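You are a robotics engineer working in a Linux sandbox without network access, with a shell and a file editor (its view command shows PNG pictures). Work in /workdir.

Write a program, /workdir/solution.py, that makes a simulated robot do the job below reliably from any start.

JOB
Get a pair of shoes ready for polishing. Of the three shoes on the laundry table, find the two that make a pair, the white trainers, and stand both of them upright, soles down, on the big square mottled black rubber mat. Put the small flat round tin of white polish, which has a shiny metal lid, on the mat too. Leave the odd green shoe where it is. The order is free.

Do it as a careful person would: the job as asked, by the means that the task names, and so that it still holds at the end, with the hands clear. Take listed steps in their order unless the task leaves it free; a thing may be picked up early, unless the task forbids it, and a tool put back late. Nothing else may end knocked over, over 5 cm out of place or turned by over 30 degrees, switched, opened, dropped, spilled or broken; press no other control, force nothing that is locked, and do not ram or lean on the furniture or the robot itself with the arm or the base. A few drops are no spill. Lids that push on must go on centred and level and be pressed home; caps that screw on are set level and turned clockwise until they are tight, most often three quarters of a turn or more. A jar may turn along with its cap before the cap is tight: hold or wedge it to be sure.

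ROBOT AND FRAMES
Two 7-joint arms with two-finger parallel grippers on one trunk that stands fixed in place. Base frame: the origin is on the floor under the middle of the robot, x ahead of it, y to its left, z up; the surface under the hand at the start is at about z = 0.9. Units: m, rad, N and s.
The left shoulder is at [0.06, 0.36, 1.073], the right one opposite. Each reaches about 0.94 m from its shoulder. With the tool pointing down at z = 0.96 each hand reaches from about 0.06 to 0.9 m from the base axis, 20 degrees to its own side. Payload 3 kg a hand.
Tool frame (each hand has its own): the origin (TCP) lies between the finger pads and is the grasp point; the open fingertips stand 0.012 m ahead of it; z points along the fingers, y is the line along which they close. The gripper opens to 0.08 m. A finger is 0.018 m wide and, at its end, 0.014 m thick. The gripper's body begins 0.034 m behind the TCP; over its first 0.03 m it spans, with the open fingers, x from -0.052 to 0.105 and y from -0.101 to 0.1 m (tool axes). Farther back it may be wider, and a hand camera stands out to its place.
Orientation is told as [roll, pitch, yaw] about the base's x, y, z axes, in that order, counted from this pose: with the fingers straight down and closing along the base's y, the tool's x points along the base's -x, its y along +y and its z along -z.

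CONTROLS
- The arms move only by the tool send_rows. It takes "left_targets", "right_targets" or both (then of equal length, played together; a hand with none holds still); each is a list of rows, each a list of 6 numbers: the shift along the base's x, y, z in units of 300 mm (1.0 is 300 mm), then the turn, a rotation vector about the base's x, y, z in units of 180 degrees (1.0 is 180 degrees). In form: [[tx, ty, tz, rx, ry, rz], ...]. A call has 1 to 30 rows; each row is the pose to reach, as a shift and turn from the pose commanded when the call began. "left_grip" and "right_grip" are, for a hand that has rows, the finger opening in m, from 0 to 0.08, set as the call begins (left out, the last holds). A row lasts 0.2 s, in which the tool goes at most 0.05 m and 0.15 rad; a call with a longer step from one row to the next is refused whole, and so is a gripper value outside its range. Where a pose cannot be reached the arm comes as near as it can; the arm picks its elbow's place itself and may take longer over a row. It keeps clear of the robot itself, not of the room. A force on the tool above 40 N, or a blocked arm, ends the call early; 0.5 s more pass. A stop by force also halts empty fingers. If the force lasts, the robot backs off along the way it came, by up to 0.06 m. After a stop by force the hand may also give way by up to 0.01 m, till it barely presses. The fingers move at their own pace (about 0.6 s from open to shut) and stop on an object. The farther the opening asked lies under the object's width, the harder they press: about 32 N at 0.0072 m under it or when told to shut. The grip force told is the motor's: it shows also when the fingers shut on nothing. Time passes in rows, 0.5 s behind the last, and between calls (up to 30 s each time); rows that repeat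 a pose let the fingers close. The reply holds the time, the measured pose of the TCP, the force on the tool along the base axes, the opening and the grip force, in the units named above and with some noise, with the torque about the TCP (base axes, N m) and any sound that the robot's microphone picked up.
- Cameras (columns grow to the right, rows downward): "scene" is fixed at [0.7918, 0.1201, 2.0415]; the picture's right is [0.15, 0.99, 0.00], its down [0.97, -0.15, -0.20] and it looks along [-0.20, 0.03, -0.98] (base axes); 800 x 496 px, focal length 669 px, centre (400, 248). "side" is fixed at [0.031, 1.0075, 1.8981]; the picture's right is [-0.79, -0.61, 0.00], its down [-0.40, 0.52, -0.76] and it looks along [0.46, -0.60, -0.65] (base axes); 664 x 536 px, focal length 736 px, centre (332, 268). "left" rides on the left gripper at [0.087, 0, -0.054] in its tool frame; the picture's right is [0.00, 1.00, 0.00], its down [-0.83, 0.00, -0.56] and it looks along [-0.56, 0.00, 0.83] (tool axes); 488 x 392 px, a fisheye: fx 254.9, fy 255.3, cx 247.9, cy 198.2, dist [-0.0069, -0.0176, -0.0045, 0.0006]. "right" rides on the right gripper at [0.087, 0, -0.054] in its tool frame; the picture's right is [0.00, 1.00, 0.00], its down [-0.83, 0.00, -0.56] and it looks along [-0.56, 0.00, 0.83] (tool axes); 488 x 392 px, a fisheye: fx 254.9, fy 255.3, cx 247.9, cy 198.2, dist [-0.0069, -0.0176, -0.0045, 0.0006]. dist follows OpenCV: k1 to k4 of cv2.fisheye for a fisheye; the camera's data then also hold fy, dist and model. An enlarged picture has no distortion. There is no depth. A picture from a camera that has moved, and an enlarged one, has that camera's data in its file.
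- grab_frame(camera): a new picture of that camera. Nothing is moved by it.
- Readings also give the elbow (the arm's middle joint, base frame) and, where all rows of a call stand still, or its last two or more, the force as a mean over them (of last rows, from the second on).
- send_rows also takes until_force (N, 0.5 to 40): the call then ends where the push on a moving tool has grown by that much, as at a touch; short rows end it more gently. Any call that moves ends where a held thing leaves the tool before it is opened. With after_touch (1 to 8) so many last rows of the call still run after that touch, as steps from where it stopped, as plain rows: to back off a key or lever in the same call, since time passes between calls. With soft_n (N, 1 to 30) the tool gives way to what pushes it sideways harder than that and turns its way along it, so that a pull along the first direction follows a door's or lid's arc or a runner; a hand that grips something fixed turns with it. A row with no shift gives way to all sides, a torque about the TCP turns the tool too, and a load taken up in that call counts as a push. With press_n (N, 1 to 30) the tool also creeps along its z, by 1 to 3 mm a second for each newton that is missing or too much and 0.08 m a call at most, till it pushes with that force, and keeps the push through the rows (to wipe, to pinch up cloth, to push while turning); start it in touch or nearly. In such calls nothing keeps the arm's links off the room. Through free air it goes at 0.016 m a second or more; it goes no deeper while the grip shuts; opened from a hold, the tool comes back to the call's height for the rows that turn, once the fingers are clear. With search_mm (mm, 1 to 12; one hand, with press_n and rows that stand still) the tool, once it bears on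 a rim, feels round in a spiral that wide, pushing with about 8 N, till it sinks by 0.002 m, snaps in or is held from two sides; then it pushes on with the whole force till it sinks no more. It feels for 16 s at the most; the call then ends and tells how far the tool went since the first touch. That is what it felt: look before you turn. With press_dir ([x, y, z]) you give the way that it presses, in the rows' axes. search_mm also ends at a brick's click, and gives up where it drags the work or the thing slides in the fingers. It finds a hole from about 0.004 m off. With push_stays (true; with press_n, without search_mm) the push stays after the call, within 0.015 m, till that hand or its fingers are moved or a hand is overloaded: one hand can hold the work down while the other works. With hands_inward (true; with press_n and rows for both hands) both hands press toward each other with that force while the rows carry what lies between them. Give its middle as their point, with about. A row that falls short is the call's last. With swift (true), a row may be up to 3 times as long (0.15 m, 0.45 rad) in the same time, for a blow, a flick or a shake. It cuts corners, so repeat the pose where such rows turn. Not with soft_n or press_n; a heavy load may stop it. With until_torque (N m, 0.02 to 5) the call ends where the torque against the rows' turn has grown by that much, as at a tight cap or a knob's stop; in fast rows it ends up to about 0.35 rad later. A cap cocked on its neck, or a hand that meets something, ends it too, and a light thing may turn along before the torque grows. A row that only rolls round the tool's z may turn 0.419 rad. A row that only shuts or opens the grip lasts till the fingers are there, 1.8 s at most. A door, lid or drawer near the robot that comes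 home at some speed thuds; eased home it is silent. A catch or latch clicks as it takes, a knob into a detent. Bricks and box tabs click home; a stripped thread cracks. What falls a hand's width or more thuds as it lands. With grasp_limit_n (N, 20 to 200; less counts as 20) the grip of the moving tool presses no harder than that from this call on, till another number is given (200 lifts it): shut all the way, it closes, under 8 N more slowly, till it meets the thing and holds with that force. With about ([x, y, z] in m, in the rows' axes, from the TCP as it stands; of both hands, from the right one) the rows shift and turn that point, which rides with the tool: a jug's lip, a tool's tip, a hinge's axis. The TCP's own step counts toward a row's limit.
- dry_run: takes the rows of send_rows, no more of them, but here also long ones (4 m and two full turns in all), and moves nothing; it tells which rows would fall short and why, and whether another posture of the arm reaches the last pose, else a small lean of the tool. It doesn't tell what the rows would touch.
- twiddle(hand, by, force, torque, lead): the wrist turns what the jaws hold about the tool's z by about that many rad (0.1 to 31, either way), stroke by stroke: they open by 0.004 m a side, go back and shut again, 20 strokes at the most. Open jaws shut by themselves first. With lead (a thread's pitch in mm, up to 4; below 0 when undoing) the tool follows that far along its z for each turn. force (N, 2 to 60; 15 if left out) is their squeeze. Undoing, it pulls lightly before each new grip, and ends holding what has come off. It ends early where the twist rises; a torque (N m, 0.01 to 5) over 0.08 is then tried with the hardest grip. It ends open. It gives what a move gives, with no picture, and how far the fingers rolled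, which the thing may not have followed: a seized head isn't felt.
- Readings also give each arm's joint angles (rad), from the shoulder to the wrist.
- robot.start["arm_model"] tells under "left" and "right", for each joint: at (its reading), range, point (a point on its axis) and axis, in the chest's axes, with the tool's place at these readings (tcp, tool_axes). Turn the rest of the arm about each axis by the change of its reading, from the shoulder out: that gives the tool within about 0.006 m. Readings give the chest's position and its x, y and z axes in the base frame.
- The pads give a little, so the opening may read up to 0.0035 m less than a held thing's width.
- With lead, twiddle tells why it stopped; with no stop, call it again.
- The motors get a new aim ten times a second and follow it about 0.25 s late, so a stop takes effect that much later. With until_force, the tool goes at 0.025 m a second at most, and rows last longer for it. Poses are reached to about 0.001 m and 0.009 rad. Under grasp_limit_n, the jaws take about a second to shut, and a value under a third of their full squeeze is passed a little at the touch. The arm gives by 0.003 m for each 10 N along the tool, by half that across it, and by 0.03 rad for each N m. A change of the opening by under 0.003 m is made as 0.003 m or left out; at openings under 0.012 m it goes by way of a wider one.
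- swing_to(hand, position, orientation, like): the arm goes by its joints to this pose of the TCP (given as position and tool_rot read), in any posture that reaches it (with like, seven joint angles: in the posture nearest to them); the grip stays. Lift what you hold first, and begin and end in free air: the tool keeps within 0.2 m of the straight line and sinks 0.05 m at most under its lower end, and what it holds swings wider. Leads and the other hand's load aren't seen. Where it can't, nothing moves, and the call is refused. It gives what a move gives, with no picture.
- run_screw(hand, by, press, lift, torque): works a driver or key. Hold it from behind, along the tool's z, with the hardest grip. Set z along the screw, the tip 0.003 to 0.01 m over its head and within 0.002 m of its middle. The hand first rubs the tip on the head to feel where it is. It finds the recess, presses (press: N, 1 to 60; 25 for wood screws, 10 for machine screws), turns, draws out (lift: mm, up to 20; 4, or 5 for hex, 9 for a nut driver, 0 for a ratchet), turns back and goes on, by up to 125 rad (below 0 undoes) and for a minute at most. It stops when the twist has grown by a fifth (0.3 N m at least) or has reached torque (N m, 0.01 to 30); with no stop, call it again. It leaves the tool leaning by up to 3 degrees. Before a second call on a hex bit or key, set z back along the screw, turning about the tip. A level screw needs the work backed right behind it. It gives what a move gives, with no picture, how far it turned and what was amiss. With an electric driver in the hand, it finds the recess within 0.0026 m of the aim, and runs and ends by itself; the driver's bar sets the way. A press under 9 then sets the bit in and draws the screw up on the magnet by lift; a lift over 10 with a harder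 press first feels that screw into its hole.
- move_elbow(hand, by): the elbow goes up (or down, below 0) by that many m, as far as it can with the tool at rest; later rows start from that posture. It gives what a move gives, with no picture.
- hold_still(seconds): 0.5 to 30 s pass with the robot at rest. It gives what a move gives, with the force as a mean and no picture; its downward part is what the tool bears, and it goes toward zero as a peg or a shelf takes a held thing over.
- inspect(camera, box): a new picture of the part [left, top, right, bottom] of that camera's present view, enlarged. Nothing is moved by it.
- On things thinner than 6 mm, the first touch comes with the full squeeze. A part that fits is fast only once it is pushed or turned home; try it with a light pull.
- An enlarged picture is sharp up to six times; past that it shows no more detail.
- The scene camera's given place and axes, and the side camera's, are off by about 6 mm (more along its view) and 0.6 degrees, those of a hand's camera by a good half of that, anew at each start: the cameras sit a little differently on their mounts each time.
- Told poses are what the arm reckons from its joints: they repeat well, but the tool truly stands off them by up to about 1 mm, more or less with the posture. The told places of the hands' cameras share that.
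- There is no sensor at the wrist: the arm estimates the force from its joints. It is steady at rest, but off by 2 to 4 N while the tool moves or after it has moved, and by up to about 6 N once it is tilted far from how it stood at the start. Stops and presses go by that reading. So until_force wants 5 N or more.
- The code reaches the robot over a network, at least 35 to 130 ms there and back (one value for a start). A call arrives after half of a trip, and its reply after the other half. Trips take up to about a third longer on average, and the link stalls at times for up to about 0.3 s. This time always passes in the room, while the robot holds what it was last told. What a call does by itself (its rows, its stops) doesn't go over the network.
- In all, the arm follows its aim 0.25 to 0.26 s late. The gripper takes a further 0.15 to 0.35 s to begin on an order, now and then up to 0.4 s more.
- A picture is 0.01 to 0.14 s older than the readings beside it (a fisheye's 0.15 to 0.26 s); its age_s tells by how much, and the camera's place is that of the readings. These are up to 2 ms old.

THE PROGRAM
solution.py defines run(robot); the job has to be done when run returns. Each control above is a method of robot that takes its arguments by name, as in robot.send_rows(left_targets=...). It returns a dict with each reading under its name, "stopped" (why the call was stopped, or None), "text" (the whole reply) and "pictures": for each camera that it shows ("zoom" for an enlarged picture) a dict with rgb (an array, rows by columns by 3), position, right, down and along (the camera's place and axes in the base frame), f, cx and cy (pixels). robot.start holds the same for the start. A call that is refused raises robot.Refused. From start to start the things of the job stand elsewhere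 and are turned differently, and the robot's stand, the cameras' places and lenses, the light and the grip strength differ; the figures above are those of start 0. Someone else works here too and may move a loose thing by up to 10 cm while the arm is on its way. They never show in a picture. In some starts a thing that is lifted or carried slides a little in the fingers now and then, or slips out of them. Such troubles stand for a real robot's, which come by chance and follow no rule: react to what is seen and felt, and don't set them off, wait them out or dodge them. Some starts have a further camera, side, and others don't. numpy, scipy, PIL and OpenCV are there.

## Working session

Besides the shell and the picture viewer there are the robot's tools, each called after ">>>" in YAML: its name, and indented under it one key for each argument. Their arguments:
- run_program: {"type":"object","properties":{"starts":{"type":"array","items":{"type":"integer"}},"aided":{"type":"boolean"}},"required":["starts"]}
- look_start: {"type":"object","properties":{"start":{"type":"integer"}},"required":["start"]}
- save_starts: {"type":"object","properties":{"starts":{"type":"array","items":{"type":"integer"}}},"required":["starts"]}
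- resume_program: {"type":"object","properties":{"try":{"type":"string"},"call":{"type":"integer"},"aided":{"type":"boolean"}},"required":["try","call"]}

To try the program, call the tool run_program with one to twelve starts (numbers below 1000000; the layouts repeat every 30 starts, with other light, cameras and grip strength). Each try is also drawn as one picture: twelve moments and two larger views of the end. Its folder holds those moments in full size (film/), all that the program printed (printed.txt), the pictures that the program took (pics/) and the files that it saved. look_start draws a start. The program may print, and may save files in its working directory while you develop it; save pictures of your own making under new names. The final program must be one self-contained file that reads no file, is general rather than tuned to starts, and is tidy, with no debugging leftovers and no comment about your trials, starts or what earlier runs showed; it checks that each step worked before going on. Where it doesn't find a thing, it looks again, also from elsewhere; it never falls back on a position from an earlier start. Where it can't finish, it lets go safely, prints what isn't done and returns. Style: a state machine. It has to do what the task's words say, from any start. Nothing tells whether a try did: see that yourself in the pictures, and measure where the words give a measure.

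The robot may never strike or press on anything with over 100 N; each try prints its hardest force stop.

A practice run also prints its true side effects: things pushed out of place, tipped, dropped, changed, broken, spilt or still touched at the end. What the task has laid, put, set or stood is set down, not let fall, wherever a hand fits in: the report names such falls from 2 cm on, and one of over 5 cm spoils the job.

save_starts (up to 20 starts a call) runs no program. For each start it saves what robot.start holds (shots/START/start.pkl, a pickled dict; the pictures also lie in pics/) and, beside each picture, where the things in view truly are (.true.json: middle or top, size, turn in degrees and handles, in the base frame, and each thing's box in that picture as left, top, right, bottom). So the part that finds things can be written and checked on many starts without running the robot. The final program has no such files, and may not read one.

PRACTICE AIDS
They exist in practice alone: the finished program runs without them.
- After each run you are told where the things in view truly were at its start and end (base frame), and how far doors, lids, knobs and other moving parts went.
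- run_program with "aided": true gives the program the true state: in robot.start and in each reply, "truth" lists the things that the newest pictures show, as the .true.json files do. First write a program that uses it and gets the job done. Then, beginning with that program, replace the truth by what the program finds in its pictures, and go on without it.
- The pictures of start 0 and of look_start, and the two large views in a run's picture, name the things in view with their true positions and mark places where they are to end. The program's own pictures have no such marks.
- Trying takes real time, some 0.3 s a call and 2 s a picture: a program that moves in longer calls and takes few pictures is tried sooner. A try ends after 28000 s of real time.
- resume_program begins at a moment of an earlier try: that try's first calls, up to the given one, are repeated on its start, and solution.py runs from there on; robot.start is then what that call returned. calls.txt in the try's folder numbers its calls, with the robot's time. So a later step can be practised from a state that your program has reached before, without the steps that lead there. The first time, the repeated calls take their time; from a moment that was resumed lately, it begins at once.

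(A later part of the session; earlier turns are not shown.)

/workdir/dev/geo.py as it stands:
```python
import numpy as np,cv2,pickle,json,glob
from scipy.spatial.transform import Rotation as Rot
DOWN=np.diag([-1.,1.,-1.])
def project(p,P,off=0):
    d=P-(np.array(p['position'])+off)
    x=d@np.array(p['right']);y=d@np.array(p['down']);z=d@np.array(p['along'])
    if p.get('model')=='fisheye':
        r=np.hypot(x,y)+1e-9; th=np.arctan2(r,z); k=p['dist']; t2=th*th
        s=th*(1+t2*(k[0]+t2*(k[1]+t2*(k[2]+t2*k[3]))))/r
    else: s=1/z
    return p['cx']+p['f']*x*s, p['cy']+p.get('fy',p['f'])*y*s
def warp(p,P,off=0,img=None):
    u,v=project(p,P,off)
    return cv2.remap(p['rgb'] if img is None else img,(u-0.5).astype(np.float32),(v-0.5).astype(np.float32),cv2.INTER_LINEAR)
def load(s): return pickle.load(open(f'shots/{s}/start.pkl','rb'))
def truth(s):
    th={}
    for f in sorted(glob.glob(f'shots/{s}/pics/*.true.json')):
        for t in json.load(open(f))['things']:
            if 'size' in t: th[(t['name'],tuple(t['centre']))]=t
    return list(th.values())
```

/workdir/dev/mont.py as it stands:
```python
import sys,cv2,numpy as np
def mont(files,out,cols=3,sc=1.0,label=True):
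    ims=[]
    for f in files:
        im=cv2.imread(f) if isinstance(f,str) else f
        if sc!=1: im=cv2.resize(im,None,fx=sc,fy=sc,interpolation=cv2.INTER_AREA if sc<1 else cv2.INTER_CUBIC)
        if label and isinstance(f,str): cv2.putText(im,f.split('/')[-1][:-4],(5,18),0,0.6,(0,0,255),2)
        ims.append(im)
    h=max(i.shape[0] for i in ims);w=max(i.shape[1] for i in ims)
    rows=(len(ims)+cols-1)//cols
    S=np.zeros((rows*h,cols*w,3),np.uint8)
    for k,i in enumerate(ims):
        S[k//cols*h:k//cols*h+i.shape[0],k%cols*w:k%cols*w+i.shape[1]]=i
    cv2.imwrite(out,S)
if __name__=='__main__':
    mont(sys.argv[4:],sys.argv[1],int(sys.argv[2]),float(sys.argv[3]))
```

View /workdir/dev/m.png

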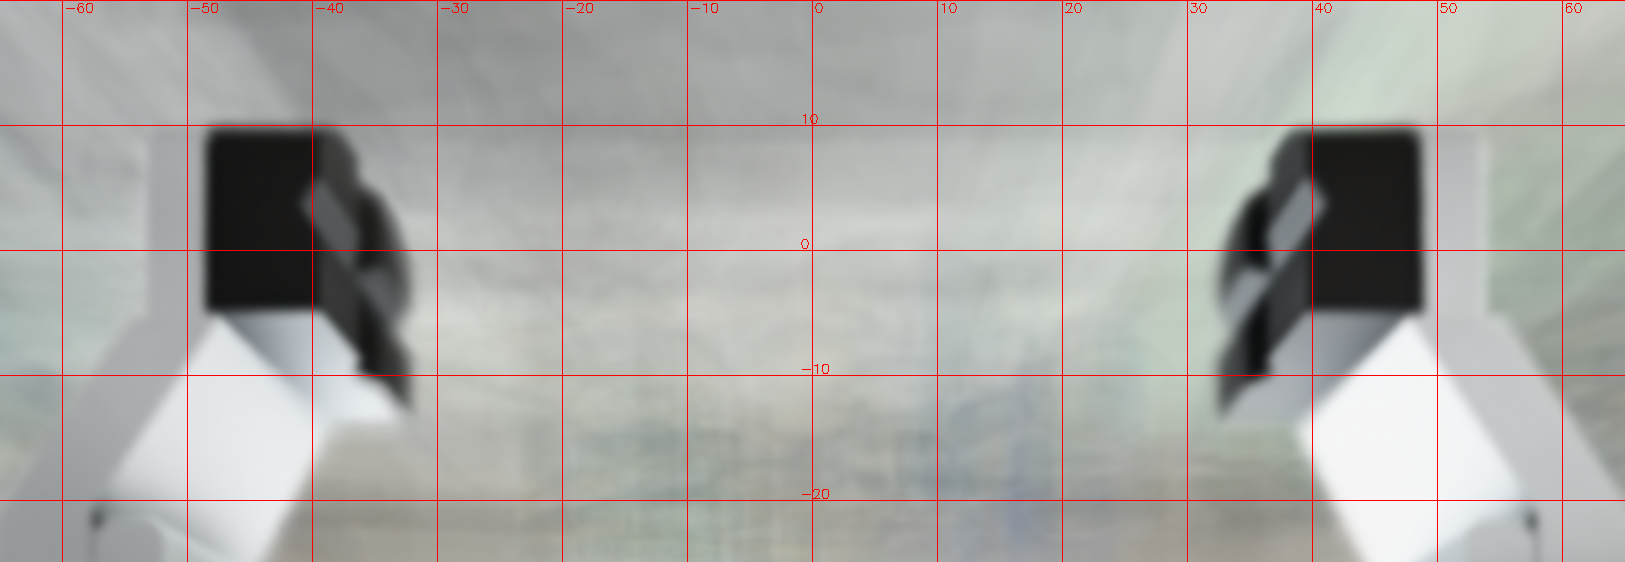

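View /workdir/dev/m2.png

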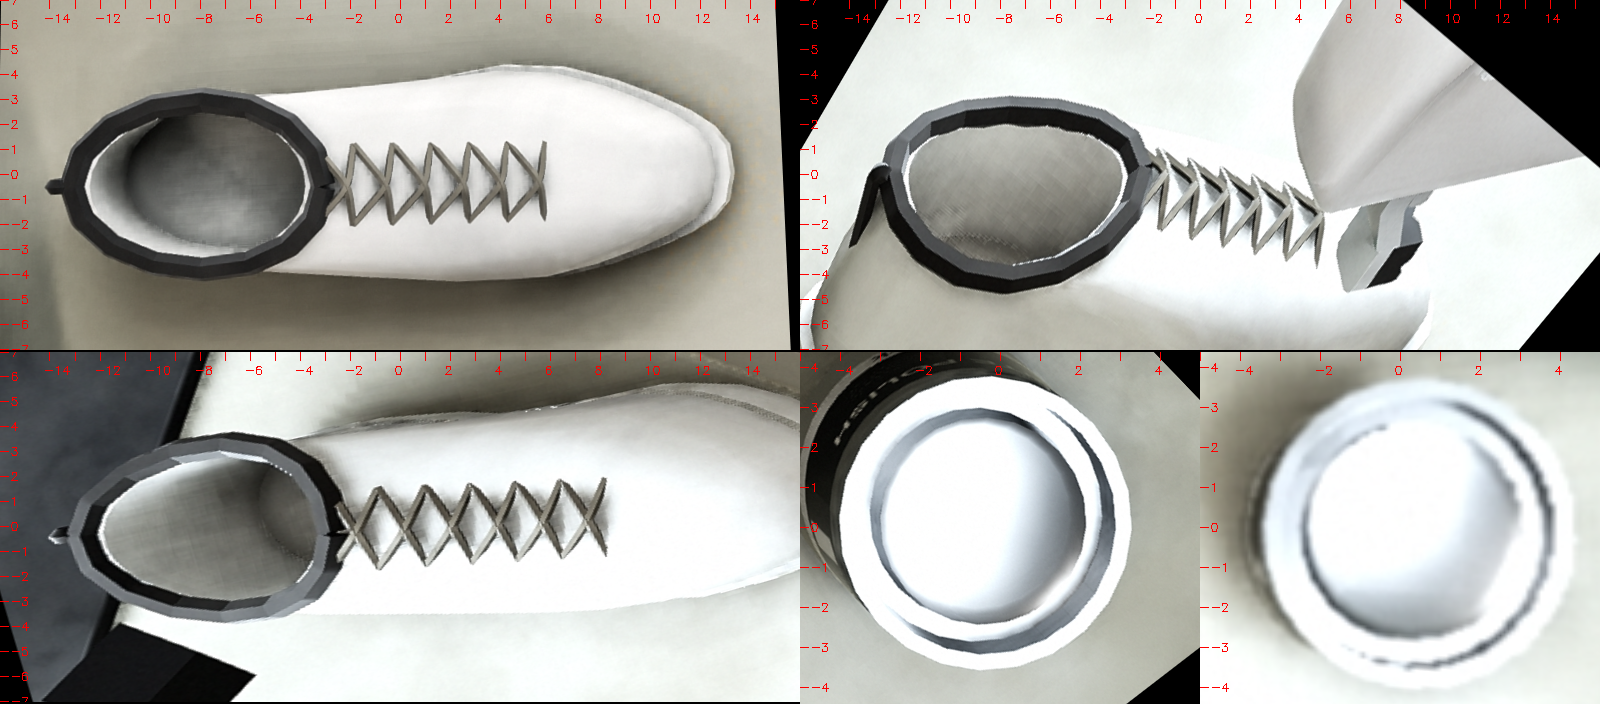

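```bash
cd /workdir; mkdir -p src; cat > src/a_head.py <<'E'
"""Stands the two white trainers and the tin of polish on the rubber mat.

A state machine surveys the table, plans one move of one thing, aims with the hand's camera,
grips, carries the thing low over the table, sets it down and surveys again, until all three
things are seen on the mat. What one arm cannot take all the way is set down for the other.

A thing's place is (x, y, heading). A tool pose is (x, y, z, roll, pitch, yaw), with the yaw
unwrapped, so that straight lines between poses keep within the wrist's range.
"""
from dataclasses import dataclass
from enum import Enum, auto
from itertools import product

import cv2
import numpy as np
from scipy.spatial.transform import Rotation

# Sizes of the things, in m.
TABLE_Z = 0.9
MAT_HALF = np.array([0.21, 0.205])
MAT_THICKNESS = 0.008
SHOE_HEIGHT = 0.091
TIN_RADIUS = 0.036
TIN_HEIGHT = 0.025

# The part of the room that is searched and mapped.
AREA = np.array([[0.30, -0.80], [1.25, 0.95]])
CELL = 0.004

HANDS = ("left", "right")
OPEN = 0.08
TOOL_DOWN = np.diag([-1.0, 1.0, -1.0])


# ---------------------------------------------------------------- geometry

def grid(*axes):
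    """All combinations of the values on the axes, one per row."""
    return np.stack(np.meshgrid(*axes, indexing="ij"), -1).reshape(-1, len(axes))


def steps(half, step):
    """Values from -half to half, zero among them."""
    count = int(half / step + 1e-6)
    return np.arange(-count, count + 1) * step


def wrap(angle):
    return (angle + np.pi) % (2 * np.pi) - np.pi


def around(count):
    """Unit vectors spread evenly round a circle."""
    angle = (np.arange(count) + 0.5) * 2 * np.pi / count
    return np.column_stack([np.cos(angle), np.sin(angle)])


def at_height(xy, z):
    return np.concatenate([xy, np.broadcast_to(z, xy.shape[:-1])[..., None]], -1)


def to_world(places, points):
    """The points (m, 2 or more) of a thing's own frame at each of the places (..., 3)."""
    places = np.asarray(places)
    x, y, heading = (places[..., i, None] for i in range(3))
    cos, sin = np.cos(heading), np.sin(heading)
    u, v = points[:, 0], points[:, 1]
    return np.stack([x + cos * u - sin * v, y + sin * u + cos * v], -1)


def to_local(place, xy):
    cos, sin = np.cos(place[2]), np.sin(place[2])
    return (xy - place[:2]) @ np.array([[cos, -sin], [sin, cos]])


def tool_axes(poses):
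    poses = np.asarray(poses)
    turns = Rotation.from_euler("xyz", poses[..., 3:].reshape(-1, 3)).as_matrix()
    return (turns @ TOOL_DOWN).reshape(poses.shape[:-1] + (3, 3))


def to_base(poses, points):
    """The points (m, 3) of the tool frame at each of the tool poses (..., 6)."""
    return points @ np.swapaxes(tool_axes(poses), -1, -2) + poses[..., None, :3]

E
cat > src/b_see.py <<'E'

# ---------------------------------------------------------------- pictures

class View:
    """A picture that is read at points of the base frame."""

    def __init__(self, picture, shift=(0.0, 0.0, 0.0)):
        self.picture = picture
        self.position = np.asarray(picture["position"]) + shift
        self.axes = np.array([picture["right"], picture["down"], picture["along"]], np.float32)
        self.colour = np.log(picture["rgb"].astype(np.float32) + 16)
        self.light = cv2.GaussianBlur(self.colour.mean(axis=2), (0, 0), 0.7)

    def pixels(self, points):
        camera = self.picture
        ray = (points - self.position).astype(np.float32) @ self.axes.T
        x, y, z = ray[..., 0], ray[..., 1], ray[..., 2]
        if camera.get("model") == "fisheye":
            off_axis = np.hypot(x, y) + 1e-9
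            angle = np.arctan2(off_axis, z)
            bend = np.polyval(np.float32([*camera["dist"][::-1], 1]), angle * angle)
            scale = np.where(angle < 1.0, angle * bend / off_axis, 1e3)
        else:
            scale = 1 / np.maximum(z, 1e-3)
        column = camera["cx"] - 0.5 + camera["f"] * x * scale
        row = camera["cy"] - 0.5 + camera.get("fy", camera["f"]) * y * scale
        return column.astype(np.float32), row.astype(np.float32)

    def read(self, points, colour=False):
        """Log brightness (or log colour) at points (n, m, 3); NaN where they are not in view."""
        return cv2.remap(self.colour if colour else self.light, *self.pixels(points),
                         cv2.INTER_LINEAR, borderValue=(np.nan,) * 3)

    def hide(self, points):
        """Blanks the part of the picture that the hull of these points covers."""
        corners = np.clip(np.column_stack(self.pixels(points)), -2000, 2000).astype(np.int32)
        mask = np.zeros(self.light.shape, np.uint8)
        cv2.fillConvexPoly(mask, cv2.convexHull(corners), 1)
        self.light[mask > 0] = np.nan
        self.colour[mask > 0] = np.nan


def seen_mean(values):
    """Mean along the last axis; what is out of view counts for little, not for nothing."""
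    seen = np.isfinite(values)
    total = np.where(seen, values, 0).sum(-1)
    return total / (0.75 * seen.sum(-1) + 0.25 * values.shape[-1])


def rate(score, candidates):
    chunks = np.array_split(candidates, len(candidates) // 4000 + 1)
    return np.concatenate([score(chunk) for chunk in chunks])


def climb(score, start, stride, rounds):
    """Pattern search with a stride that halves each round. Returns the best and its score."""
    pattern = grid(*[steps(2, 1) * size if size else [0.0] for size in stride])
    best, value = np.asarray(start, float), -np.inf
    for halvings in range(rounds):
        candidates = best + pattern / 2 ** halvings
        values = score(candidates)
        best, value = candidates[values.argmax()], values.max()
    return best, float(value)


def peaks(places, values, count, apart):
    """The best places that lie well apart."""
    found = []
    values = values.copy()
    while len(found) < count and values.max() > 0:
        found.append(places[values.argmax()])
        values[np.linalg.norm(places[:, :2] - found[-1][:2], axis=1) < apart] = 0
    return found


def camera_mount_error(picture, pose):
    """How far a hand's camera sits off its told place (tool axes), by the open fingers' pads."""
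    view = View(picture)
    side = [(0.0486, z, 1, 0) for z in np.linspace(-0.003, 0.007, 6)]
    foot = [(y, -0.005, 0, -1) for y in np.linspace(0.041, 0.047, 6)]
    edges = np.array([(0.009, sign * y, z, 0, sign * dy, dz)
                      for y, z, dy, dz in side + foot for sign in (-1, 1)])

    def contrast(errors, reach):
        light, dark = (view.read(to_base(pose, edges[:, :3] + way * reach * edges[:, 3:])
                                 - (errors @ tool_axes(pose).T)[:, None]) for way in (1, -1))
        return seen_mean(np.clip(light - dark, -1.0, 2.0))

    errors = grid(steps(0.012, 0.0015), steps(0.012, 0.001), steps(0.015, 0.0015))
    rough = errors[rate(lambda e: contrast(e, 0.002), errors).argmax()]
    return climb(lambda e: contrast(e, 0.0006), rough, [0.001] * 3, 4)


# ---------------------------------------------------------------- finding the things

def mat_score(view, places, reach):
    """How much darker the inside of the mat's edge is than the outside."""
    along = np.linspace(-0.9, 0.9, 12)
    edge = np.array([point for t, sign in product(along, (-1, 1))
                     for point in ((sign, t, sign, 0), (t, sign, 0, sign))])
    inside, outside = (
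        view.read(at_height(to_world(places, edge[:, :2] * MAT_HALF + way * reach * edge[:, 2:]),
                            TABLE_Z + MAT_THICKNESS)) for way in (-1, 1))
    return seen_mean(np.clip(outside - inside, -1.0, 1.5))


def fit_mat(view, near):
    rough, _ = climb(lambda p: mat_score(view, p, 0.015), near, [0.012, 0.012, 0.04], 2)
    fits = [climb(lambda p: mat_score(view, p, 0.004), rough + [0, 0, turn],
                  [0.004, 0.004, 0.015], 4) for turn in (0, np.pi / 2)]
    return max(fits, key=lambda fit: fit[1])


def find_mat(view):
    places = grid(np.arange(0.5, 1.0, 0.02), np.arange(-0.65, 0.65, 0.02),
                  np.radians(np.arange(-45, 45, 7.5)))
    return fit_mat(view, places[rate(lambda p: mat_score(view, p, 0.025), places).argmax()])


def collar(count, grow):
    """Points round a trainer's dark collar, moved outward from its middle line by grow."""
    way = around(count)
    line = np.array([-0.080, 0.0]) + way * [0.050, 0.033]
    normal = way / [0.050, 0.033]
    normal /= np.linalg.norm(normal, axis=1, keepdims=True)
    return at_height(line + grow * normal, 0.087 - 0.007 * way[:, 1] ** 2)


def instep(u, v):
    """Points on the top of a trainer, ahead of its collar."""
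    points = grid(u, v)
    return at_height(points, 0.080 - 0.25 * points[:, 0] - 20 * points[:, 1] ** 2)


def trainer_score(view, places, base):
    """How well a dark collar and laces on a white upper show at the places."""
    def read(points):
        return view.read(at_height(to_world(places, points), base + points[:, 2]))

    rim = read(collar(16, 0.0))
    inner = seen_mean(np.clip(read(collar(16, -0.009)) - rim, -0.5, 0.7))
    outer = seen_mean(np.clip(read(collar(16, 0.009)) - rim, -0.1, 0.7))
    along = np.linspace(-0.015, 0.055, 8)
    upper = read(instep(along, [-0.022, 0.022]))
    laces = seen_mean(np.clip(upper - read(instep(along, [-0.005, 0.005])), -0.3, 0.3))
    white = seen_mean(np.clip(upper - rim, -0.5, 1.2))
    return inner + 0.7 * outer + 2 * laces + 0.5 * white


def tin_score(view, places, base):
    """How well the round edges of the tin's lid show at the places."""
    way = around(24)

    def read(points):
        return view.read(at_height(to_world(places, points), base + TIN_HEIGHT))

    total = 0
    for radius in (TIN_RADIUS, 0.030, 0.025):
        across = read(way * (radius + 0.002)) - read(way * (radius - 0.002))
        sideways = 0.002 * way[:, ::-1] * [-1, 1]
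        lengthwise = read(way * radius + sideways) - read(way * radius - sideways)
        total += seen_mean(np.sqrt(np.minimum(abs(across), 0.4)) - np.sqrt(np.minimum(abs(lengthwise), 0.4)))
    return total
E
cat > dev/t1.py <<'E'
import sys,time; sys.path.insert(0,'dev')
from geo import load,truth
exec(open('src/a_head.py').read()+open('src/b_see.py').read())
import pickle
offs=pickle.load(open('dev/offs.pkl','rb'))
np.set_printoptions(precision=2,suppress=True,linewidth=200)
for s in range(20):
    d=load(s); T=truth(s)
    out=[]
    for i,h in enumerate(HANDS):
        e,v=camera_mount_error(d['pictures'][h],np.r_[d[h+'_position'],d[h+'_tool_rot']])
        out.append(f'{(e-offs[2*s+i])*1e3} {v:.2f}')
    v=View(d['pictures']['scene']); t0=time.time()
    m,sc=find_mat(v); tm=[t for t in T if t['name']=='rubber mat'][0]
    bias=m[:2]-tm['centre'][:2]
    print(s,*out,'mat',bias*1e3,'%.1f'%np.degrees(wrap(4*(m[2]-np.radians(tm['yaw'])))/4),'%.2f'%sc,'%.1fs'%(time.time()-t0))
    t0=time.time()
    P=grid(np.arange(.42,1.1,.008),np.arange(-.65,.8,.008),np.radians(np.arange(0,360,10)))
    f=lambda p:trainer_score(v,p,TABLE_Z)
    R=sorted([climb(f,p,[.003,.003,.04],3) for p in peaks(P,rate(f,P),6,0.06)],key=lambda r:-r[1])
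    def who(p):
        t=min(T,key=lambda t:np.hypot(*(p[:2]-bias-t['centre'][:2]))); e=p[:2]-bias-t['centre'][:2]
        return f"{t['name'][:7]}({e[0]*1e3:.0f},{e[1]*1e3:.0f},{np.degrees(wrap(p[2]-np.radians(t['yaw']))):.0f})" if np.hypot(*e)<0.03 else f'-({p[0]:.2f},{p[1]:.2f})'
    print('     ',*[f'{who(p)}:{x:.2f}' for p,x in R[:5]],'%.1fs'%(time.time()-t0)); t0=time.time()
    P=grid(np.arange(.42,1.1,.003),np.arange(-.65,.8,.003),[0.])
    f=lambda p:tin_score(v,p,TABLE_Z)
    R=sorted([climb(f,p,[.001,.001,0],3) for p in peaks(P,rate(f,P),6,0.05)],key=lambda r:-r[1])
    print('     ',*[f'{who(p)}:{x:.2f}' for p,x in R[:4]],'%.1fs'%(time.time()-t0))
E
python3 dev/t1.py
```

```text
0 [ 0.   -0.05 -0.31] 1.04 [-0.04  0.   -0.13] 1.31 mat [-5. 11.] 0.5 0.85 0.1s
      trainer(-2,5,-0):2.14 trainer(1,-8,0):2.04 -(0.78,0.50):1.58 -(0.60,0.07):1.50 -(0.67,0.53):1.38 2.0s
      white p(2,-2,3):0.85 -(0.75,0.42):0.65 -(0.56,0.17):0.61 -(0.71,-0.52):0.50 1.0s
1 [-0.05 -0.06 -0.27] 1.14 [ 0.27  0.02 -0.63] 1.00 mat [131.   14.5] -0.2 0.56 0.1s
      -(0.63,0.20):2.24 -(0.79,0.22):2.24 -(0.73,0.08):1.72 -(0.63,0.04):1.69 -(0.80,0.48):1.41 2.0s
      -(0.77,0.53):0.90 -(0.74,0.15):0.67 -(0.48,-0.14):0.62 -(0.61,0.12):0.56 1.1s
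2 [ 0.2  -0.04 -0.48] 0.93 [ 0.25  0.04 -0.39] 1.02 mat [-3.   0.5] -0.0 0.94 0.1s
      trainer(-0,6,-1):2.04 trainer(9,0,1):1.96 -(0.69,0.20):1.56 -(0.57,-0.48):1.38 garden (-17,24,-8):1.26 1.9s
      -(1.01,0.40):0.79 white p(1,1,-16):0.75 -(0.75,0.20):0.65 -(0.56,0.11):0.65 1.1s
3 [-0.03 -0.09 -0.36] 1.11 [ 0.16  0.   -0.29] 1.22 mat [-13.5  -0.5] 0.8 0.88 0.1s
      trainer(-2,5,-0):2.33 trainer(8,1,1):2.18 -(0.58,0.10):1.85 -(0.68,0.25):1.72 -(0.80,0.47):1.48 1.9s
      white p(-1,-3,-131):0.81 -(0.57,0.19):0.67 -(1.02,0.48):0.61 -(0.90,0.53):0.53 1.1s
4 [ 0.01 -0.19 -0.47] 0.96 [ 0.04  0.06 -0.24] 1.24 mat [ 39.5 -16.5] 1.4 0.75 0.1s
      -(0.77,0.29):2.28 -(0.63,0.04):2.17 -(0.88,0.18):1.77 -(0.79,0.06):1.63 -(0.95,0.48):1.48 1.9s
      -(0.57,0.50):0.72 -(1.01,0.39):0.72 trainer(22,7,175):0.66 trainer(4,-27,-134):0.57 1.0s
5 [-0.07 -0.03 -0.41] 1.00 [ 0.04  0.08 -0.33] 1.09 mat [  5.5 -18.5] -0.5 0.81 0.1s
      trainer(5,4,-2):1.97 trainer(10,-2,1):1.97 -(0.57,-0.04):1.63 -(0.81,0.25):1.31 -(0.43,-0.25):1.16 1.9s
      -(1.03,0.37):0.81 white p(7,-18,-42):0.63 deterge(-8,-26,0):0.60 -(0.57,0.05):0.59 1.0s
6 [-0.05  0.01 -0.33] 1.20 [ 0.02  0.04 -0.29] 1.22 mat [16.  13.5] -0.2 0.99 0.1s
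      trainer(2,-2,1):2.07 trainer(-1,5,-2):1.84 -(0.67,0.11):1.61 -(0.91,0.36):1.43 -(0.42,0.35):1.19 1.9s
      white p(2,-5,-107):0.80 deterge(8,9,0):0.74 -(0.73,0.09):0.67 -(0.54,-0.05):0.60 1.0s
7 [-0.02 -0.1  -0.26] 1.11 [ 0.05  0.02 -0.24] 1.26 mat [-1.  -3.5] 0.0 0.90 0.1s
      trainer(-0,7,-1):2.10 trainer(5,4,-1):1.90 -(0.58,0.12):1.64 -(0.69,0.15):1.45 -(0.59,-0.27):1.38 1.9s
      white p(1,-2,18):0.83 -(1.03,0.50):0.77 -(0.58,0.22):0.61 -(0.73,0.19):0.59 1.0s
8 [ 0.   -0.11 -0.43] 0.99 [ 0.03 -0.01 -0.22] 1.21 mat [ 3. -6.] 0.3 1.04 0.1s
      trainer(-2,4,0):2.20 trainer(-3,-9,-0):2.11 -(0.82,0.51):1.67 -(0.68,0.63):1.34 -(0.65,0.03):1.29 1.9s
      white p(3,-7,-171):0.93 -(1.00,0.46):0.66 -(0.79,0.42):0.60 -(0.63,0.47):0.60 1.1s
9 [ 0.1  -0.13 -0.41] 0.96 [-0.05 -0.04 -0.17] 1.22 mat [-6.5 -7. ] 0.1 0.64 0.1s
      trainer(2,6,-0):2.20 trainer(8,5,0):2.03 -(0.59,0.12):1.84 -(0.73,0.18):1.68 -(0.80,0.45):1.41 1.9s
      white p(4,-7,-51):0.85 -(0.78,0.24):0.62 -(0.58,0.20):0.61 -(1.00,0.51):0.57 1.1s
10 [ 0.08  0.03 -0.38] 1.12 [ 0.1  -0.01 -0.34] 1.21 mat [-66.   0.] -0.2 0.89 0.1s
      -(0.58,0.14):2.19 -(0.83,0.09):2.11 -(0.87,0.25):1.67 -(0.57,-0.02):1.63 -(0.58,0.38):1.50 1.9s
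      -(0.69,0.15):0.75 -(0.85,0.16):0.64 -(1.02,0.37):0.63 -(0.57,0.06):0.59 1.1s
11 [-0.1  -0.15 -0.15] 1.27 [ 0.02  0.07 -0.25] 1.30 mat [-7.5 -2. ] -0.2 0.94 0.1s
      trainer(5,7,-1):2.10 trainer(-1,4,-0):2.02 -(0.72,0.11):1.68 garden (-3,30,-8):1.28 -(1.09,0.32):1.18 2.0s
      white p(3,2,89):0.75 -(0.49,0.28):0.75 -(1.05,0.44):0.66 -(0.89,0.58):0.66 1.1s
12 [ 0.05 -0.06 -0.25] 1.26 [ 0.12 -0.   -0.36] 1.30 mat [ -1.5 -19.5] -0.5 0.88 0.1s
      trainer(-2,-4,1):2.01 trainer(1,-5,1):1.98 -(0.93,0.42):1.56 -(0.61,0.30):1.51 -(0.56,-0.54):1.28 1.9s
      -(1.01,0.40):0.79 -(0.58,0.23):0.62 -(0.88,0.39):0.54 -(0.73,0.55):0.53 1.0s
13 [ 0.05 -0.16 -0.46] 1.08 [ 0.07  0.06 -0.26] 1.42 mat [7.5 2. ] 1.0 0.97 0.1s
      trainer(-9,5,-0):2.24 trainer(-13,6,1):2.21 -(0.93,0.12):1.71 -(0.54,0.03):1.70 -(0.81,0.42):1.36 2.0s
      -(0.84,0.16):0.70 -(0.54,0.11):0.67 -(1.02,0.46):0.64 -(0.90,0.40):0.59 1.0s
14 [ 0.1  -0.07 -0.46] 1.10 [ 0.13  0.02 -0.28] 1.11 mat [-5.  -1.5] 1.4 0.85 0.1s
      trainer(-7,-2,2):2.07 trainer(-9,8,1):1.86 -(0.72,0.31):1.61 -(0.54,0.03):1.43 -(0.55,-0.39):1.26 1.9s
      deterge(3,15,0):0.81 white p(-9,4,17):0.69 -(0.52,0.12):0.57 -(0.83,0.41):0.56 1.2s
15 [ 0.01 -0.03 -0.3 ] 1.12 [-0.    0.05 -0.26] 1.24 mat [ 4.  10.5] 0.1 1.00 0.1s
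      trainer(-7,1,1):2.25 trainer(-2,-11,0):2.11 -(0.57,0.33):1.66 -(0.64,0.50):1.59 -(0.83,-0.01):1.57 2.1s
      white p(-1,-4,-158):0.82 -(0.76,0.06):0.65 -(1.00,0.38):0.51 softene(8,-15,0):0.50 1.2s
16 [ 0.01 -0.11 -0.2 ] 1.27 [ 0.05  0.02 -0.26] 1.37 mat [-6.   6.5] -0.1 0.84 0.1s
      trainer(3,-5,1):2.15 trainer(3,6,0):1.84 -(0.84,0.36):1.62 -(0.78,0.51):1.37 -(0.52,0.79):1.33 2.0s
      white p(-0,-1,-79):0.77 -(1.05,0.46):0.61 -(0.45,0.32):0.60 -(0.62,0.13):0.51 1.1s
17 [ 0.12 -0.08 -0.35] 1.02 [ 0.1   0.03 -0.32] 1.02 mat [ 7.5 -3. ] -0.2 0.80 0.1s
      trainer(5,2,-2):2.18 trainer(5,3,-1):2.04 -(0.70,0.18):1.69 -(0.54,0.07):1.54 -(0.91,0.52):1.46 1.9s
      white p(6,-8,-37):0.75 -(0.99,0.46):0.69 -(0.70,0.26):0.63 -(0.55,0.17):0.57 1.0s
18 [ 0.11 -0.11 -0.49] 0.89 [ 0.07 -0.07 -0.29] 1.33 mat [-9.  -5.5] -0.1 0.76 0.1s
      trainer(1,8,-0):2.15 trainer(2,8,0):2.04 -(0.84,0.18):1.68 -(0.47,0.25):1.40 -(0.61,0.14):1.35 1.9s
      white p(3,6,103):0.65 -(1.02,0.49):0.65 -(0.84,0.59):0.60 -(0.61,0.20):0.57 1.0s
19 [ 0.14 -0.07 -0.46] 1.03 [ 0.    0.09 -0.23] 1.21 mat [-14.  11.] -0.1 0.99 0.1s
      trainer(3,7,0):2.21 trainer(-4,-2,0):2.16 -(0.94,0.21):1.62 -(0.50,0.17):1.26 -(0.50,-0.32):1.23 1.8s
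      white p(2,-2,-9):0.76 -(0.99,0.50):0.56 -(0.84,0.20):0.56 -(0.54,0.12):0.52 1.0s
```

```bash
cd /workdir; cat > dev/t2.py <<'E'
import sys,time; sys.path.insert(0,'dev')
from geo import *
from mont import mont
ims=[];big=[]
for s in range(20):
    d=load(s); T=truth(s); t=[t for t in T if 'tin' in t['name']][0]
    U,V=np.meshgrid(np.arange(-.07,.07,.0008),np.arange(-.07,.07,.0008))
    P=np.stack([U+t['centre'][0],V+t['centre'][1],np.full_like(U,.925)],-1)
    ims.append(np.vstack([warp(d['pictures'][c],P)[:,:,::-1] for c in('scene','side')]))
    if s in(1,4,10,5,12,16,13,8):
        X,Y=np.meshgrid(np.arange(1.25,.3,-.004),np.arange(.95,-.8,-.004),indexing='ij')
        big.append(np.ascontiguousarray(warp(d['pictures']['scene'],np.stack([X,Y,np.full_like(X,.9)],-1))[:,:,::-1]))
mont(ims,'dev/m.png',10); mont(big,'dev/m2.png',4)
cv2.imwrite('dev/m.png',np.vstack([cv2.imread('dev/m.png')[:,:1750],cv2.imread('dev/m2.png')[:,:1750]]))
E
python3 dev/t2.py
```

```text
(no output)
```

View /workdir/dev/m.png

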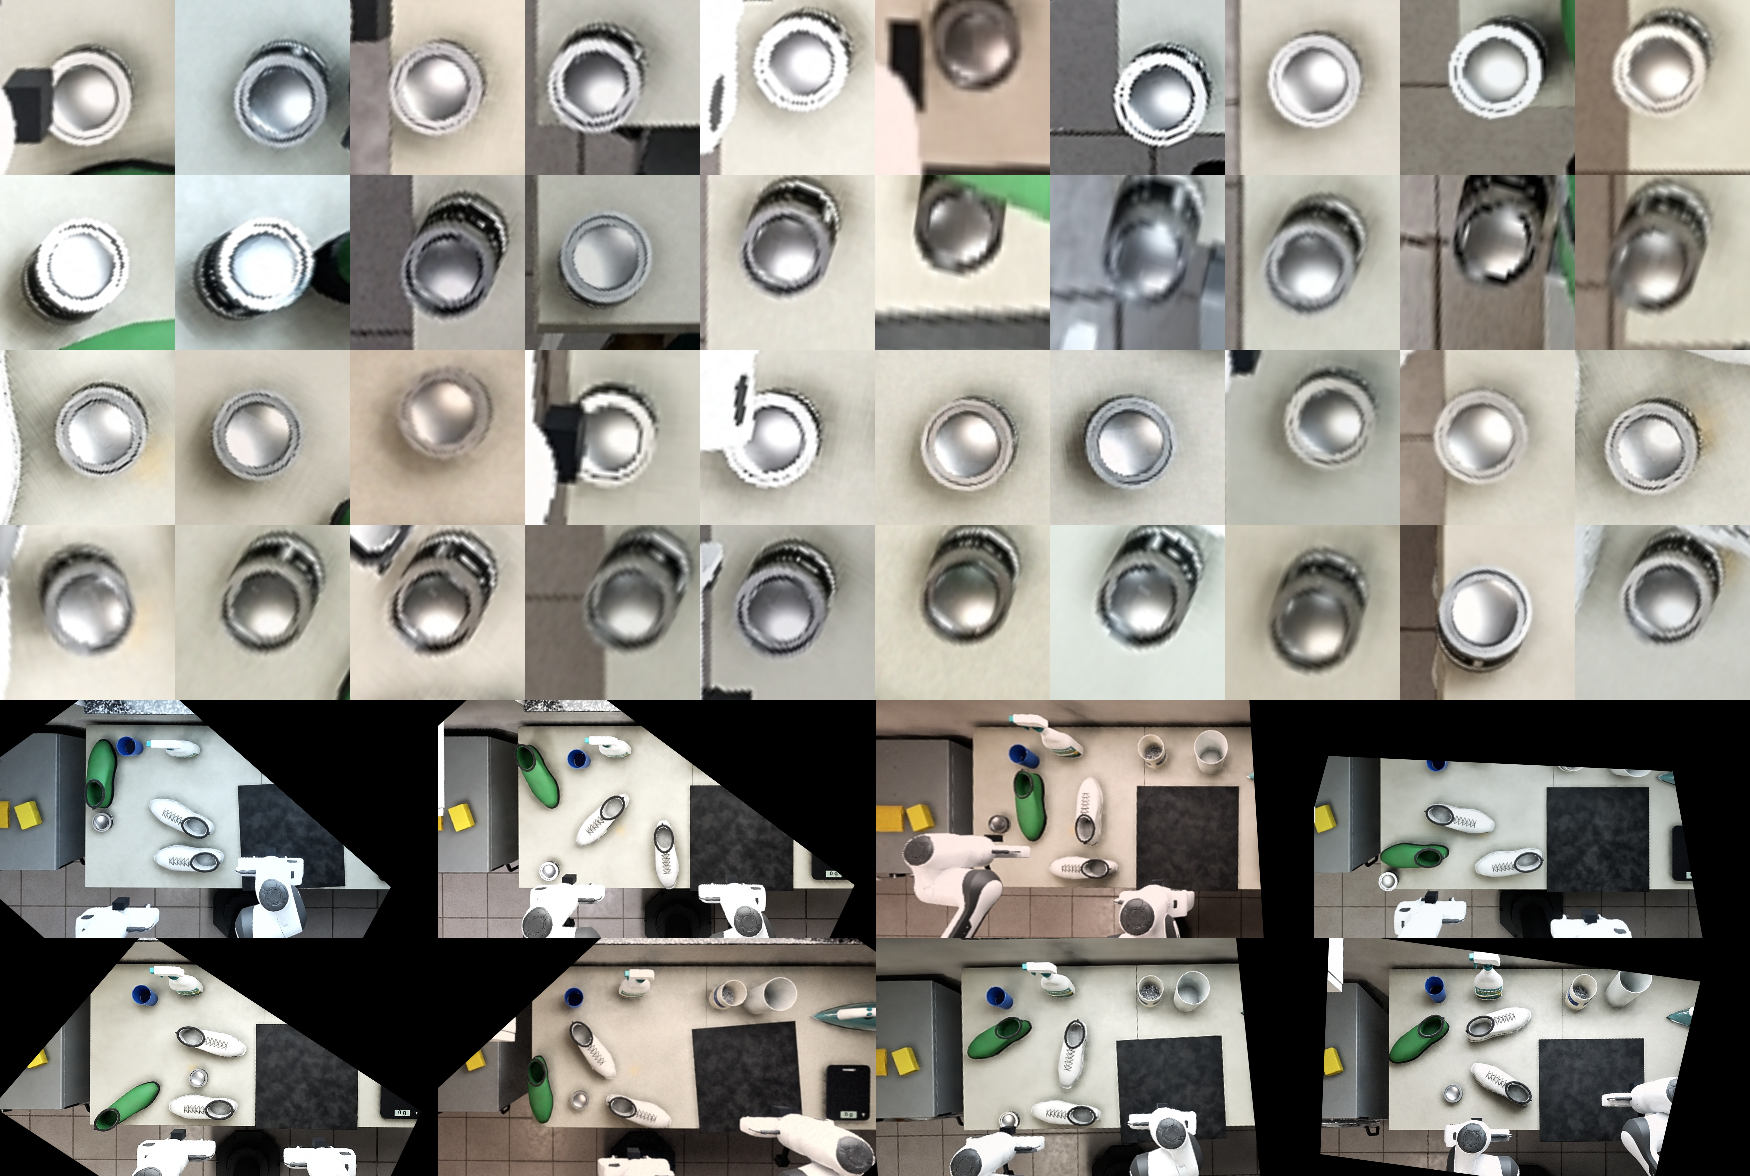

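```bash
cd /workdir; cat > dev/t3.py <<'E'
import sys,time; sys.path.insert(0,'dev')
from geo import load,truth
exec(open('src/a_head.py').read()+open('src/b_see.py').read())
np.set_printoptions(precision=2,suppress=True,linewidth=200)
for s in (1,4,10):
    d=load(s); T=truth(s); v=View(d['pictures']['scene'])
    tm=[t for t in T if t['name']=='rubber mat'][0]
    p=np.r_[tm['centre'][:2],np.radians(tm['yaw'])]
    print(s,p,find_mat(v),fit_mat(v,p))
    xs=np.arange(0.38,1.0,0.02)
    print(v.read(np.array([[[x,p[1]+0.1,0.908] for x in xs]])))
E
python3 dev/t3.py
```

```text
1 [ 0.7  -0.22  0.05] (array([ 0.83, -0.21,  0.05]), 0.5555820620156885) (array([ 0.71, -0.21,  0.04]), 0.8161564003042623)
[[5.6  5.58 4.52 4.63 4.73 4.83 4.83 5.28 5.56 5.58 5.59 5.59 5.59 4.36 4.35 4.07 4.02 3.99 4.16 4.25 4.16 4.36 4.12 4.1  4.29 4.31 4.16 5.41  nan  nan  nan]]
4 [ 0.69 -0.24  0.  ] (array([ 0.73, -0.26,  0.02]), 0.7502095648582946) (array([ 0.73, -0.26, -0.  ]), 0.8272755940755209)
[[3.26 3.78 3.75 4.   5.18 5.6  5.6  5.48 3.98 4.05 4.06 3.92 4.08 4.23 4.26 4.13 4.07 4.29 4.11 4.35 4.35 4.27 4.24 4.25 4.25 4.23 4.22 5.45  nan  nan  nan]]
10 [ 0.69 -0.27  0.  ] (array([ 0.62, -0.27, -0.  ]), 0.8905596960158575) (array([ 0.7 , -0.27, -0.01]), 0.9103327732460171)
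[[3.78 3.72 3.79 3.95 4.01 4.07 3.91 4.27 4.16 4.28 4.13 4.03 4.06 4.18 4.38 4.05 4.13 4.16 4.3  4.37 4.35 4.23 4.34 4.39 4.48 4.39 4.3  5.53  nan  nan  nan]]
```

```bash
cd /workdir; python3 - <<'E'
s=open('src/b_see.py').read()
a=s.index('def mat_score'); b=s.index('def fit_mat')
s=s[:a]+'''def mat_score(view, places, reach):
    """How much darker the inside of the mat's four edges is than the outside."""
    total = 0
    for outward in np.array([(1, 0), (-1, 0), (0, 1), (0, -1)]):
        edge = (outward + np.linspace(-0.92, 0.92, 14)[:, None] * outward[::-1]) * MAT_HALF
        inside, outside = (
            view.read(at_height(to_world(places, edge + way * reach * outward),
                                TABLE_Z + MAT_THICKNESS)) for way in (-1, 1))
        total += seen_mean(np.clip(outside - inside, -0.2, 1.0)) / 4
    return total


'''+s[b:]
open('src/b_see.py','w').write(s)
E
cat > src/c_map.py <<'E'

# ---------------------------------------------------------------- the table and its clutter

def map_points(z):
    """The middles of the map's cells at a height."""
    x, y = (np.arange(low, high, CELL) for low, high in AREA.T)
    return at_height(np.stack(np.meshgrid(x, y, indexing="ij"), -1), z)


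def hull_mask(xy):
    """The map's cells within the convex hull of some points."""
    mask = np.zeros(map_points(0.0).shape[:2], np.uint8)
    cells = np.round((xy - AREA[0]) / CELL).astype(np.int32)
    cv2.fillConvexPoly(mask, cv2.convexHull(np.ascontiguousarray(cells[:, ::-1])), 1)
    return mask > 0


def distance_to(mask):
    """Each cell's distance to the mask, below zero inside it."""
    outside, inside = (cv2.distanceTransform(part.astype(np.uint8), cv2.DIST_L2, 5)
                       for part in (~mask, mask))
    return np.clip(outside - inside, -250, 250) * CELL


def map_value(field, xy):
    cell = np.round((xy - AREA[0]) / CELL).astype(int)
    return field[np.clip(cell[..., 0], 0, field.shape[0] - 1),
                 np.clip(cell[..., 1], 0, field.shape[1] - 1)]


def find_green_shoe(view):
    """The place of the odd shoe, or None."""
    points = map_points(TABLE_Z + 0.05)
    red, green, blue = np.moveaxis(view.read(points, colour=True), -1, 0)
    mask = (green - red > 0.25) & (green - blue > 0.2) & (points[..., 0] < 1.12)
    mask = cv2.morphologyEx(mask.astype(np.uint8), cv2.MORPH_CLOSE, np.ones((7, 7), np.uint8))
    count, labels, stats, _ = cv2.connectedComponentsWithStats(mask)
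    if count < 2:
        return None
    xy = points[labels == 1 + stats[1:, cv2.CC_STAT_AREA].argmax()][:, :2]
    axes = np.linalg.eigh(np.cov(xy.T))[1] if len(xy) > 100 else np.zeros((2, 2))
    low, high = (xy @ axes).min(axis=0), (xy @ axes).max(axis=0)
    if not 0.2 < high[1] - low[1] < 0.32:
        return None
    return np.array([*axes @ (low + high) / 2, np.arctan2(axes[1, 1], axes[0, 1])])


def map_table(view, mat, things):
    """Two distance fields: to the table's top, and to whatever else stands on it."""
    points = map_points(TABLE_Z)
    xy = points[..., :2]
    colour = view.read(points, colour=True)
    unseen = np.isnan(colour[..., 0])
    colour = cv2.GaussianBlur(np.nan_to_num(colour), (0, 0), 0.8)
    slope = np.hypot(*np.gradient(colour, axis=(0, 1))).max(axis=2)
    from_mat = (abs(to_local(mat, xy)) - MAT_HALF).max(axis=2)
    beside_mat = (from_mat > 0.02) & (from_mat < 0.06) & (xy[..., 0] > mat[0] - 0.1) & ~unseen
    change = colour - np.median(colour[beside_mat], axis=0)
    tint = np.ptp(change, axis=2)
    bare = (slope < 0.04) & (tint < 0.11) & (abs(change.mean(axis=2) + 0.15) < 0.45) & ~unseen

    solid = cv2.morphologyEx(bare.astype(np.uint8), cv2.MORPH_OPEN, np.ones((3, 3), np.uint8))
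    labels = cv2.connectedComponents(solid, connectivity=4)[1]
    votes = np.bincount(labels[beside_mat])
    top = np.isin(labels, 1 + np.flatnonzero(votes[1:] > 80))
    table = distance_to(hull_mask(xy[top | (from_mat < -0.03)]))

    known = from_mat < 0.02
    for thing in things:
        corners = thing.hull()
        ray = corners - view.position
        shadow = corners + ray * ((TABLE_Z - corners[:, 2]) / ray[:, 2])[:, None]
        known |= distance_to(hull_mask(shadow[:, :2])) < 0.025
    behind = xy[..., 0] > mat[0] + MAT_HALF[0]
    clutter = ((table < -0.02) & ~bare & ~unseen) | (behind & (unseen | (table > 0)))
    clutter = cv2.morphologyEx((clutter & ~known).astype(np.uint8), cv2.MORPH_OPEN,
                               np.ones((5, 5), np.uint8))
    return table, distance_to(clutter > 0)


# ---------------------------------------------------------------- what is known of the table

SHOE_OUTLINE = np.array([(u, sign * v) for sign in (-1, 1) for u, v in (
    (-0.133, 0.008), (-0.12, 0.028), (-0.09, 0.036), (-0.06, 0.038), (-0.03, 0.039), (0.0, 0.041),
    (0.03, 0.044), (0.06, 0.045), (0.09, 0.037), (0.115, 0.025), (0.133, 0.008))])
TIN_OUTLINE = TIN_RADIUS * around(12)


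@dataclass(eq=False)
class Thing:
    """A trainer, the tin or the odd shoe, standing on a surface at the height base."""
    name: str
    place: np.ndarray
    base: float = TABLE_Z

    @property
    def is_tin(self):
        return self.name == "tin"

    @property
    def outline(self):
        return TIN_OUTLINE if self.is_tin else SHOE_OUTLINE

    @property
    def top(self):
        return self.base + (TIN_HEIGHT if self.is_tin else SHOE_HEIGHT)

    def hull(self):
        footprint = to_world(self.place, self.outline)
        return np.vstack([at_height(footprint, z) for z in (self.base, self.top)])

    def distance(self, points):
        """From points (..., 3) to the thing, taken as an upright prism with round ends."""
        local = abs(to_local(self.place, points[..., :2]))
        half_length, radius = (0.0, TIN_RADIUS) if self.is_tin else (0.09, 0.044)
        aside = np.hypot(np.maximum(local[..., 0] - half_length, 0), local[..., 1]) - radius
        return np.maximum(aside, points[..., 2] - self.top)


def mat_margins(mat, places, outline):
    """How far inside the mat's edge each point of an outline lies at the places."""
    return (MAT_HALF.min() - abs(to_local(mat, to_world(places, outline)))).min(axis=-1)


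def base_under(mat, places, outline):
    """The height of the surface that a thing rests on at the places."""
    return TABLE_Z + MAT_THICKNESS * (mat_margins(mat, places, outline).max(axis=-1) > 0.005)


@dataclass
class World:
    mat: np.ndarray
    things: list
    table: np.ndarray
    clutter: np.ndarray

    def named(self, name):
        return [thing for thing in self.things if thing.name == name]

    def on_mat(self, thing):
        return mat_margins(self.mat, thing.place, thing.outline).min() > 0.012

    def clearance(self, points, but):
        """The least distance of the points (..., m, 3) from all but one thing."""
        gap = map_value(self.clutter, points[..., :2])
        for thing in self.things:
            if thing is not but:
                gap = np.minimum(gap, thing.distance(points))
        return gap.min(axis=-1)
E
cat > dev/t4.py <<'E'
import sys,time; sys.path.insert(0,'dev')
from geo import load,truth
from mont import mont
exec(open('src/a_head.py').read()+open('src/b_see.py').read()+open('src/c_map.py').read())
np.set_printoptions(precision=1,suppress=True,linewidth=200)
ims=[]
for s in range(20):
    d=load(s); T=truth(s); v=View(d['pictures']['scene'])
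    tm=[t for t in T if t['name']=='rubber mat'][0]
    m,sc=find_mat(v); bias=m[:2]-tm['centre'][:2]
    v=View(d['pictures']['scene'],[*-bias,0]); m[:2]-=bias; m[2]=wrap(4*m[2])/4
    g=find_green_shoe(v); tg=[t for t in T if t['name']=='garden clog'][0]
    print(s,bias*1e3,'%.2f'%sc,None if g is None else ((g[:2]-tg['centre'][:2])*1e3,round(np.degrees(wrap(2*(g[2]-np.radians(tg['yaw'])))/2))))
    things=[Thing('tin' if 'tin' in t['name'] else 'trainer',np.r_[t['centre'][:2],np.radians(t['yaw'])]) for t in T if t['name'] in('trainer','white polish tin')]
    if g is not None: things.append(Thing('odd',g))
    tb,cl=map_table(v,m,things)
    im=np.clip(np.exp(np.nan_to_num(v.read(map_points(.9),True)))-16,0,255).astype(np.uint8)[:,:,::-1].copy()
    im[cl<0]=im[cl<0]//2+np.uint8([0,0,127]); im[abs(tb)<0.005]=(255,0,0)
    im=np.ascontiguousarray(im[::-1,::-1]); cv2.putText(im,str(s),(5,25),0,0.8,(0,255,255),2); ims.append(im)
mont(ims,'dev/m.png',4)
E
python3 dev/t4.py
```

```text
0 [-5. 11.] 0.72 (array([ 6.1, -5.4]), 2)
1 [11.  10.5] 0.65 (array([ 2.7, -4.6]), -4)
2 [-4.5  1.5] 0.73 (array([ 4.3, -4.5]), 3)
3 [-11.   0.] 0.68 (array([-2.5, -7.9]), 3)
4 [ 11. -17.] 0.63 (array([-0.1, -2.7]), 5)
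5 [  6.5 -19.5] 0.76 (array([  5.6, -14.2]), 7)
6 [15.5 15. ] 0.71 (array([-1.2, -8.1]), -2)
7 [ 0.5 -3. ] 0.74 (array([-0.5, -6.4]), 2)
8 [ 5.  -6.5] 0.78 (array([  4.7, -13. ]), 0)
9 [-4.  -7.5] 0.55 (array([-2.3, -9.4]), -6)
10 [ 6. -1.] 0.68 (array([ 6. , -2.7]), -2)
11 [-9. -2.] 0.77 (array([ 6.7, -2.2]), 1)
12 [  0. -19.] 0.70 (array([ 7.6, -4.7]), 1)
13 [7.5 2.5] 0.74 (array([-10.7,  -4.7]), 2)
14 [ 1.5 -2. ] 0.74 (array([-11.3,   2.6]), 3)
15 [ 5.5 10. ] 0.74 (array([ 3.4, -7.3]), 3)
16 [-7.5  8. ] 0.73 (array([-0.7, -8. ]), 3)
17 [ 9.  -3.5] 0.72 (array([ -0.3, -11.5]), -3)
18 [-10.5  -6. ] 0.68 (array([8.7, 3.3]), 2)
19 [-12.5  11.5] 0.80 (array([  6.9, -13.3]), 0)
```

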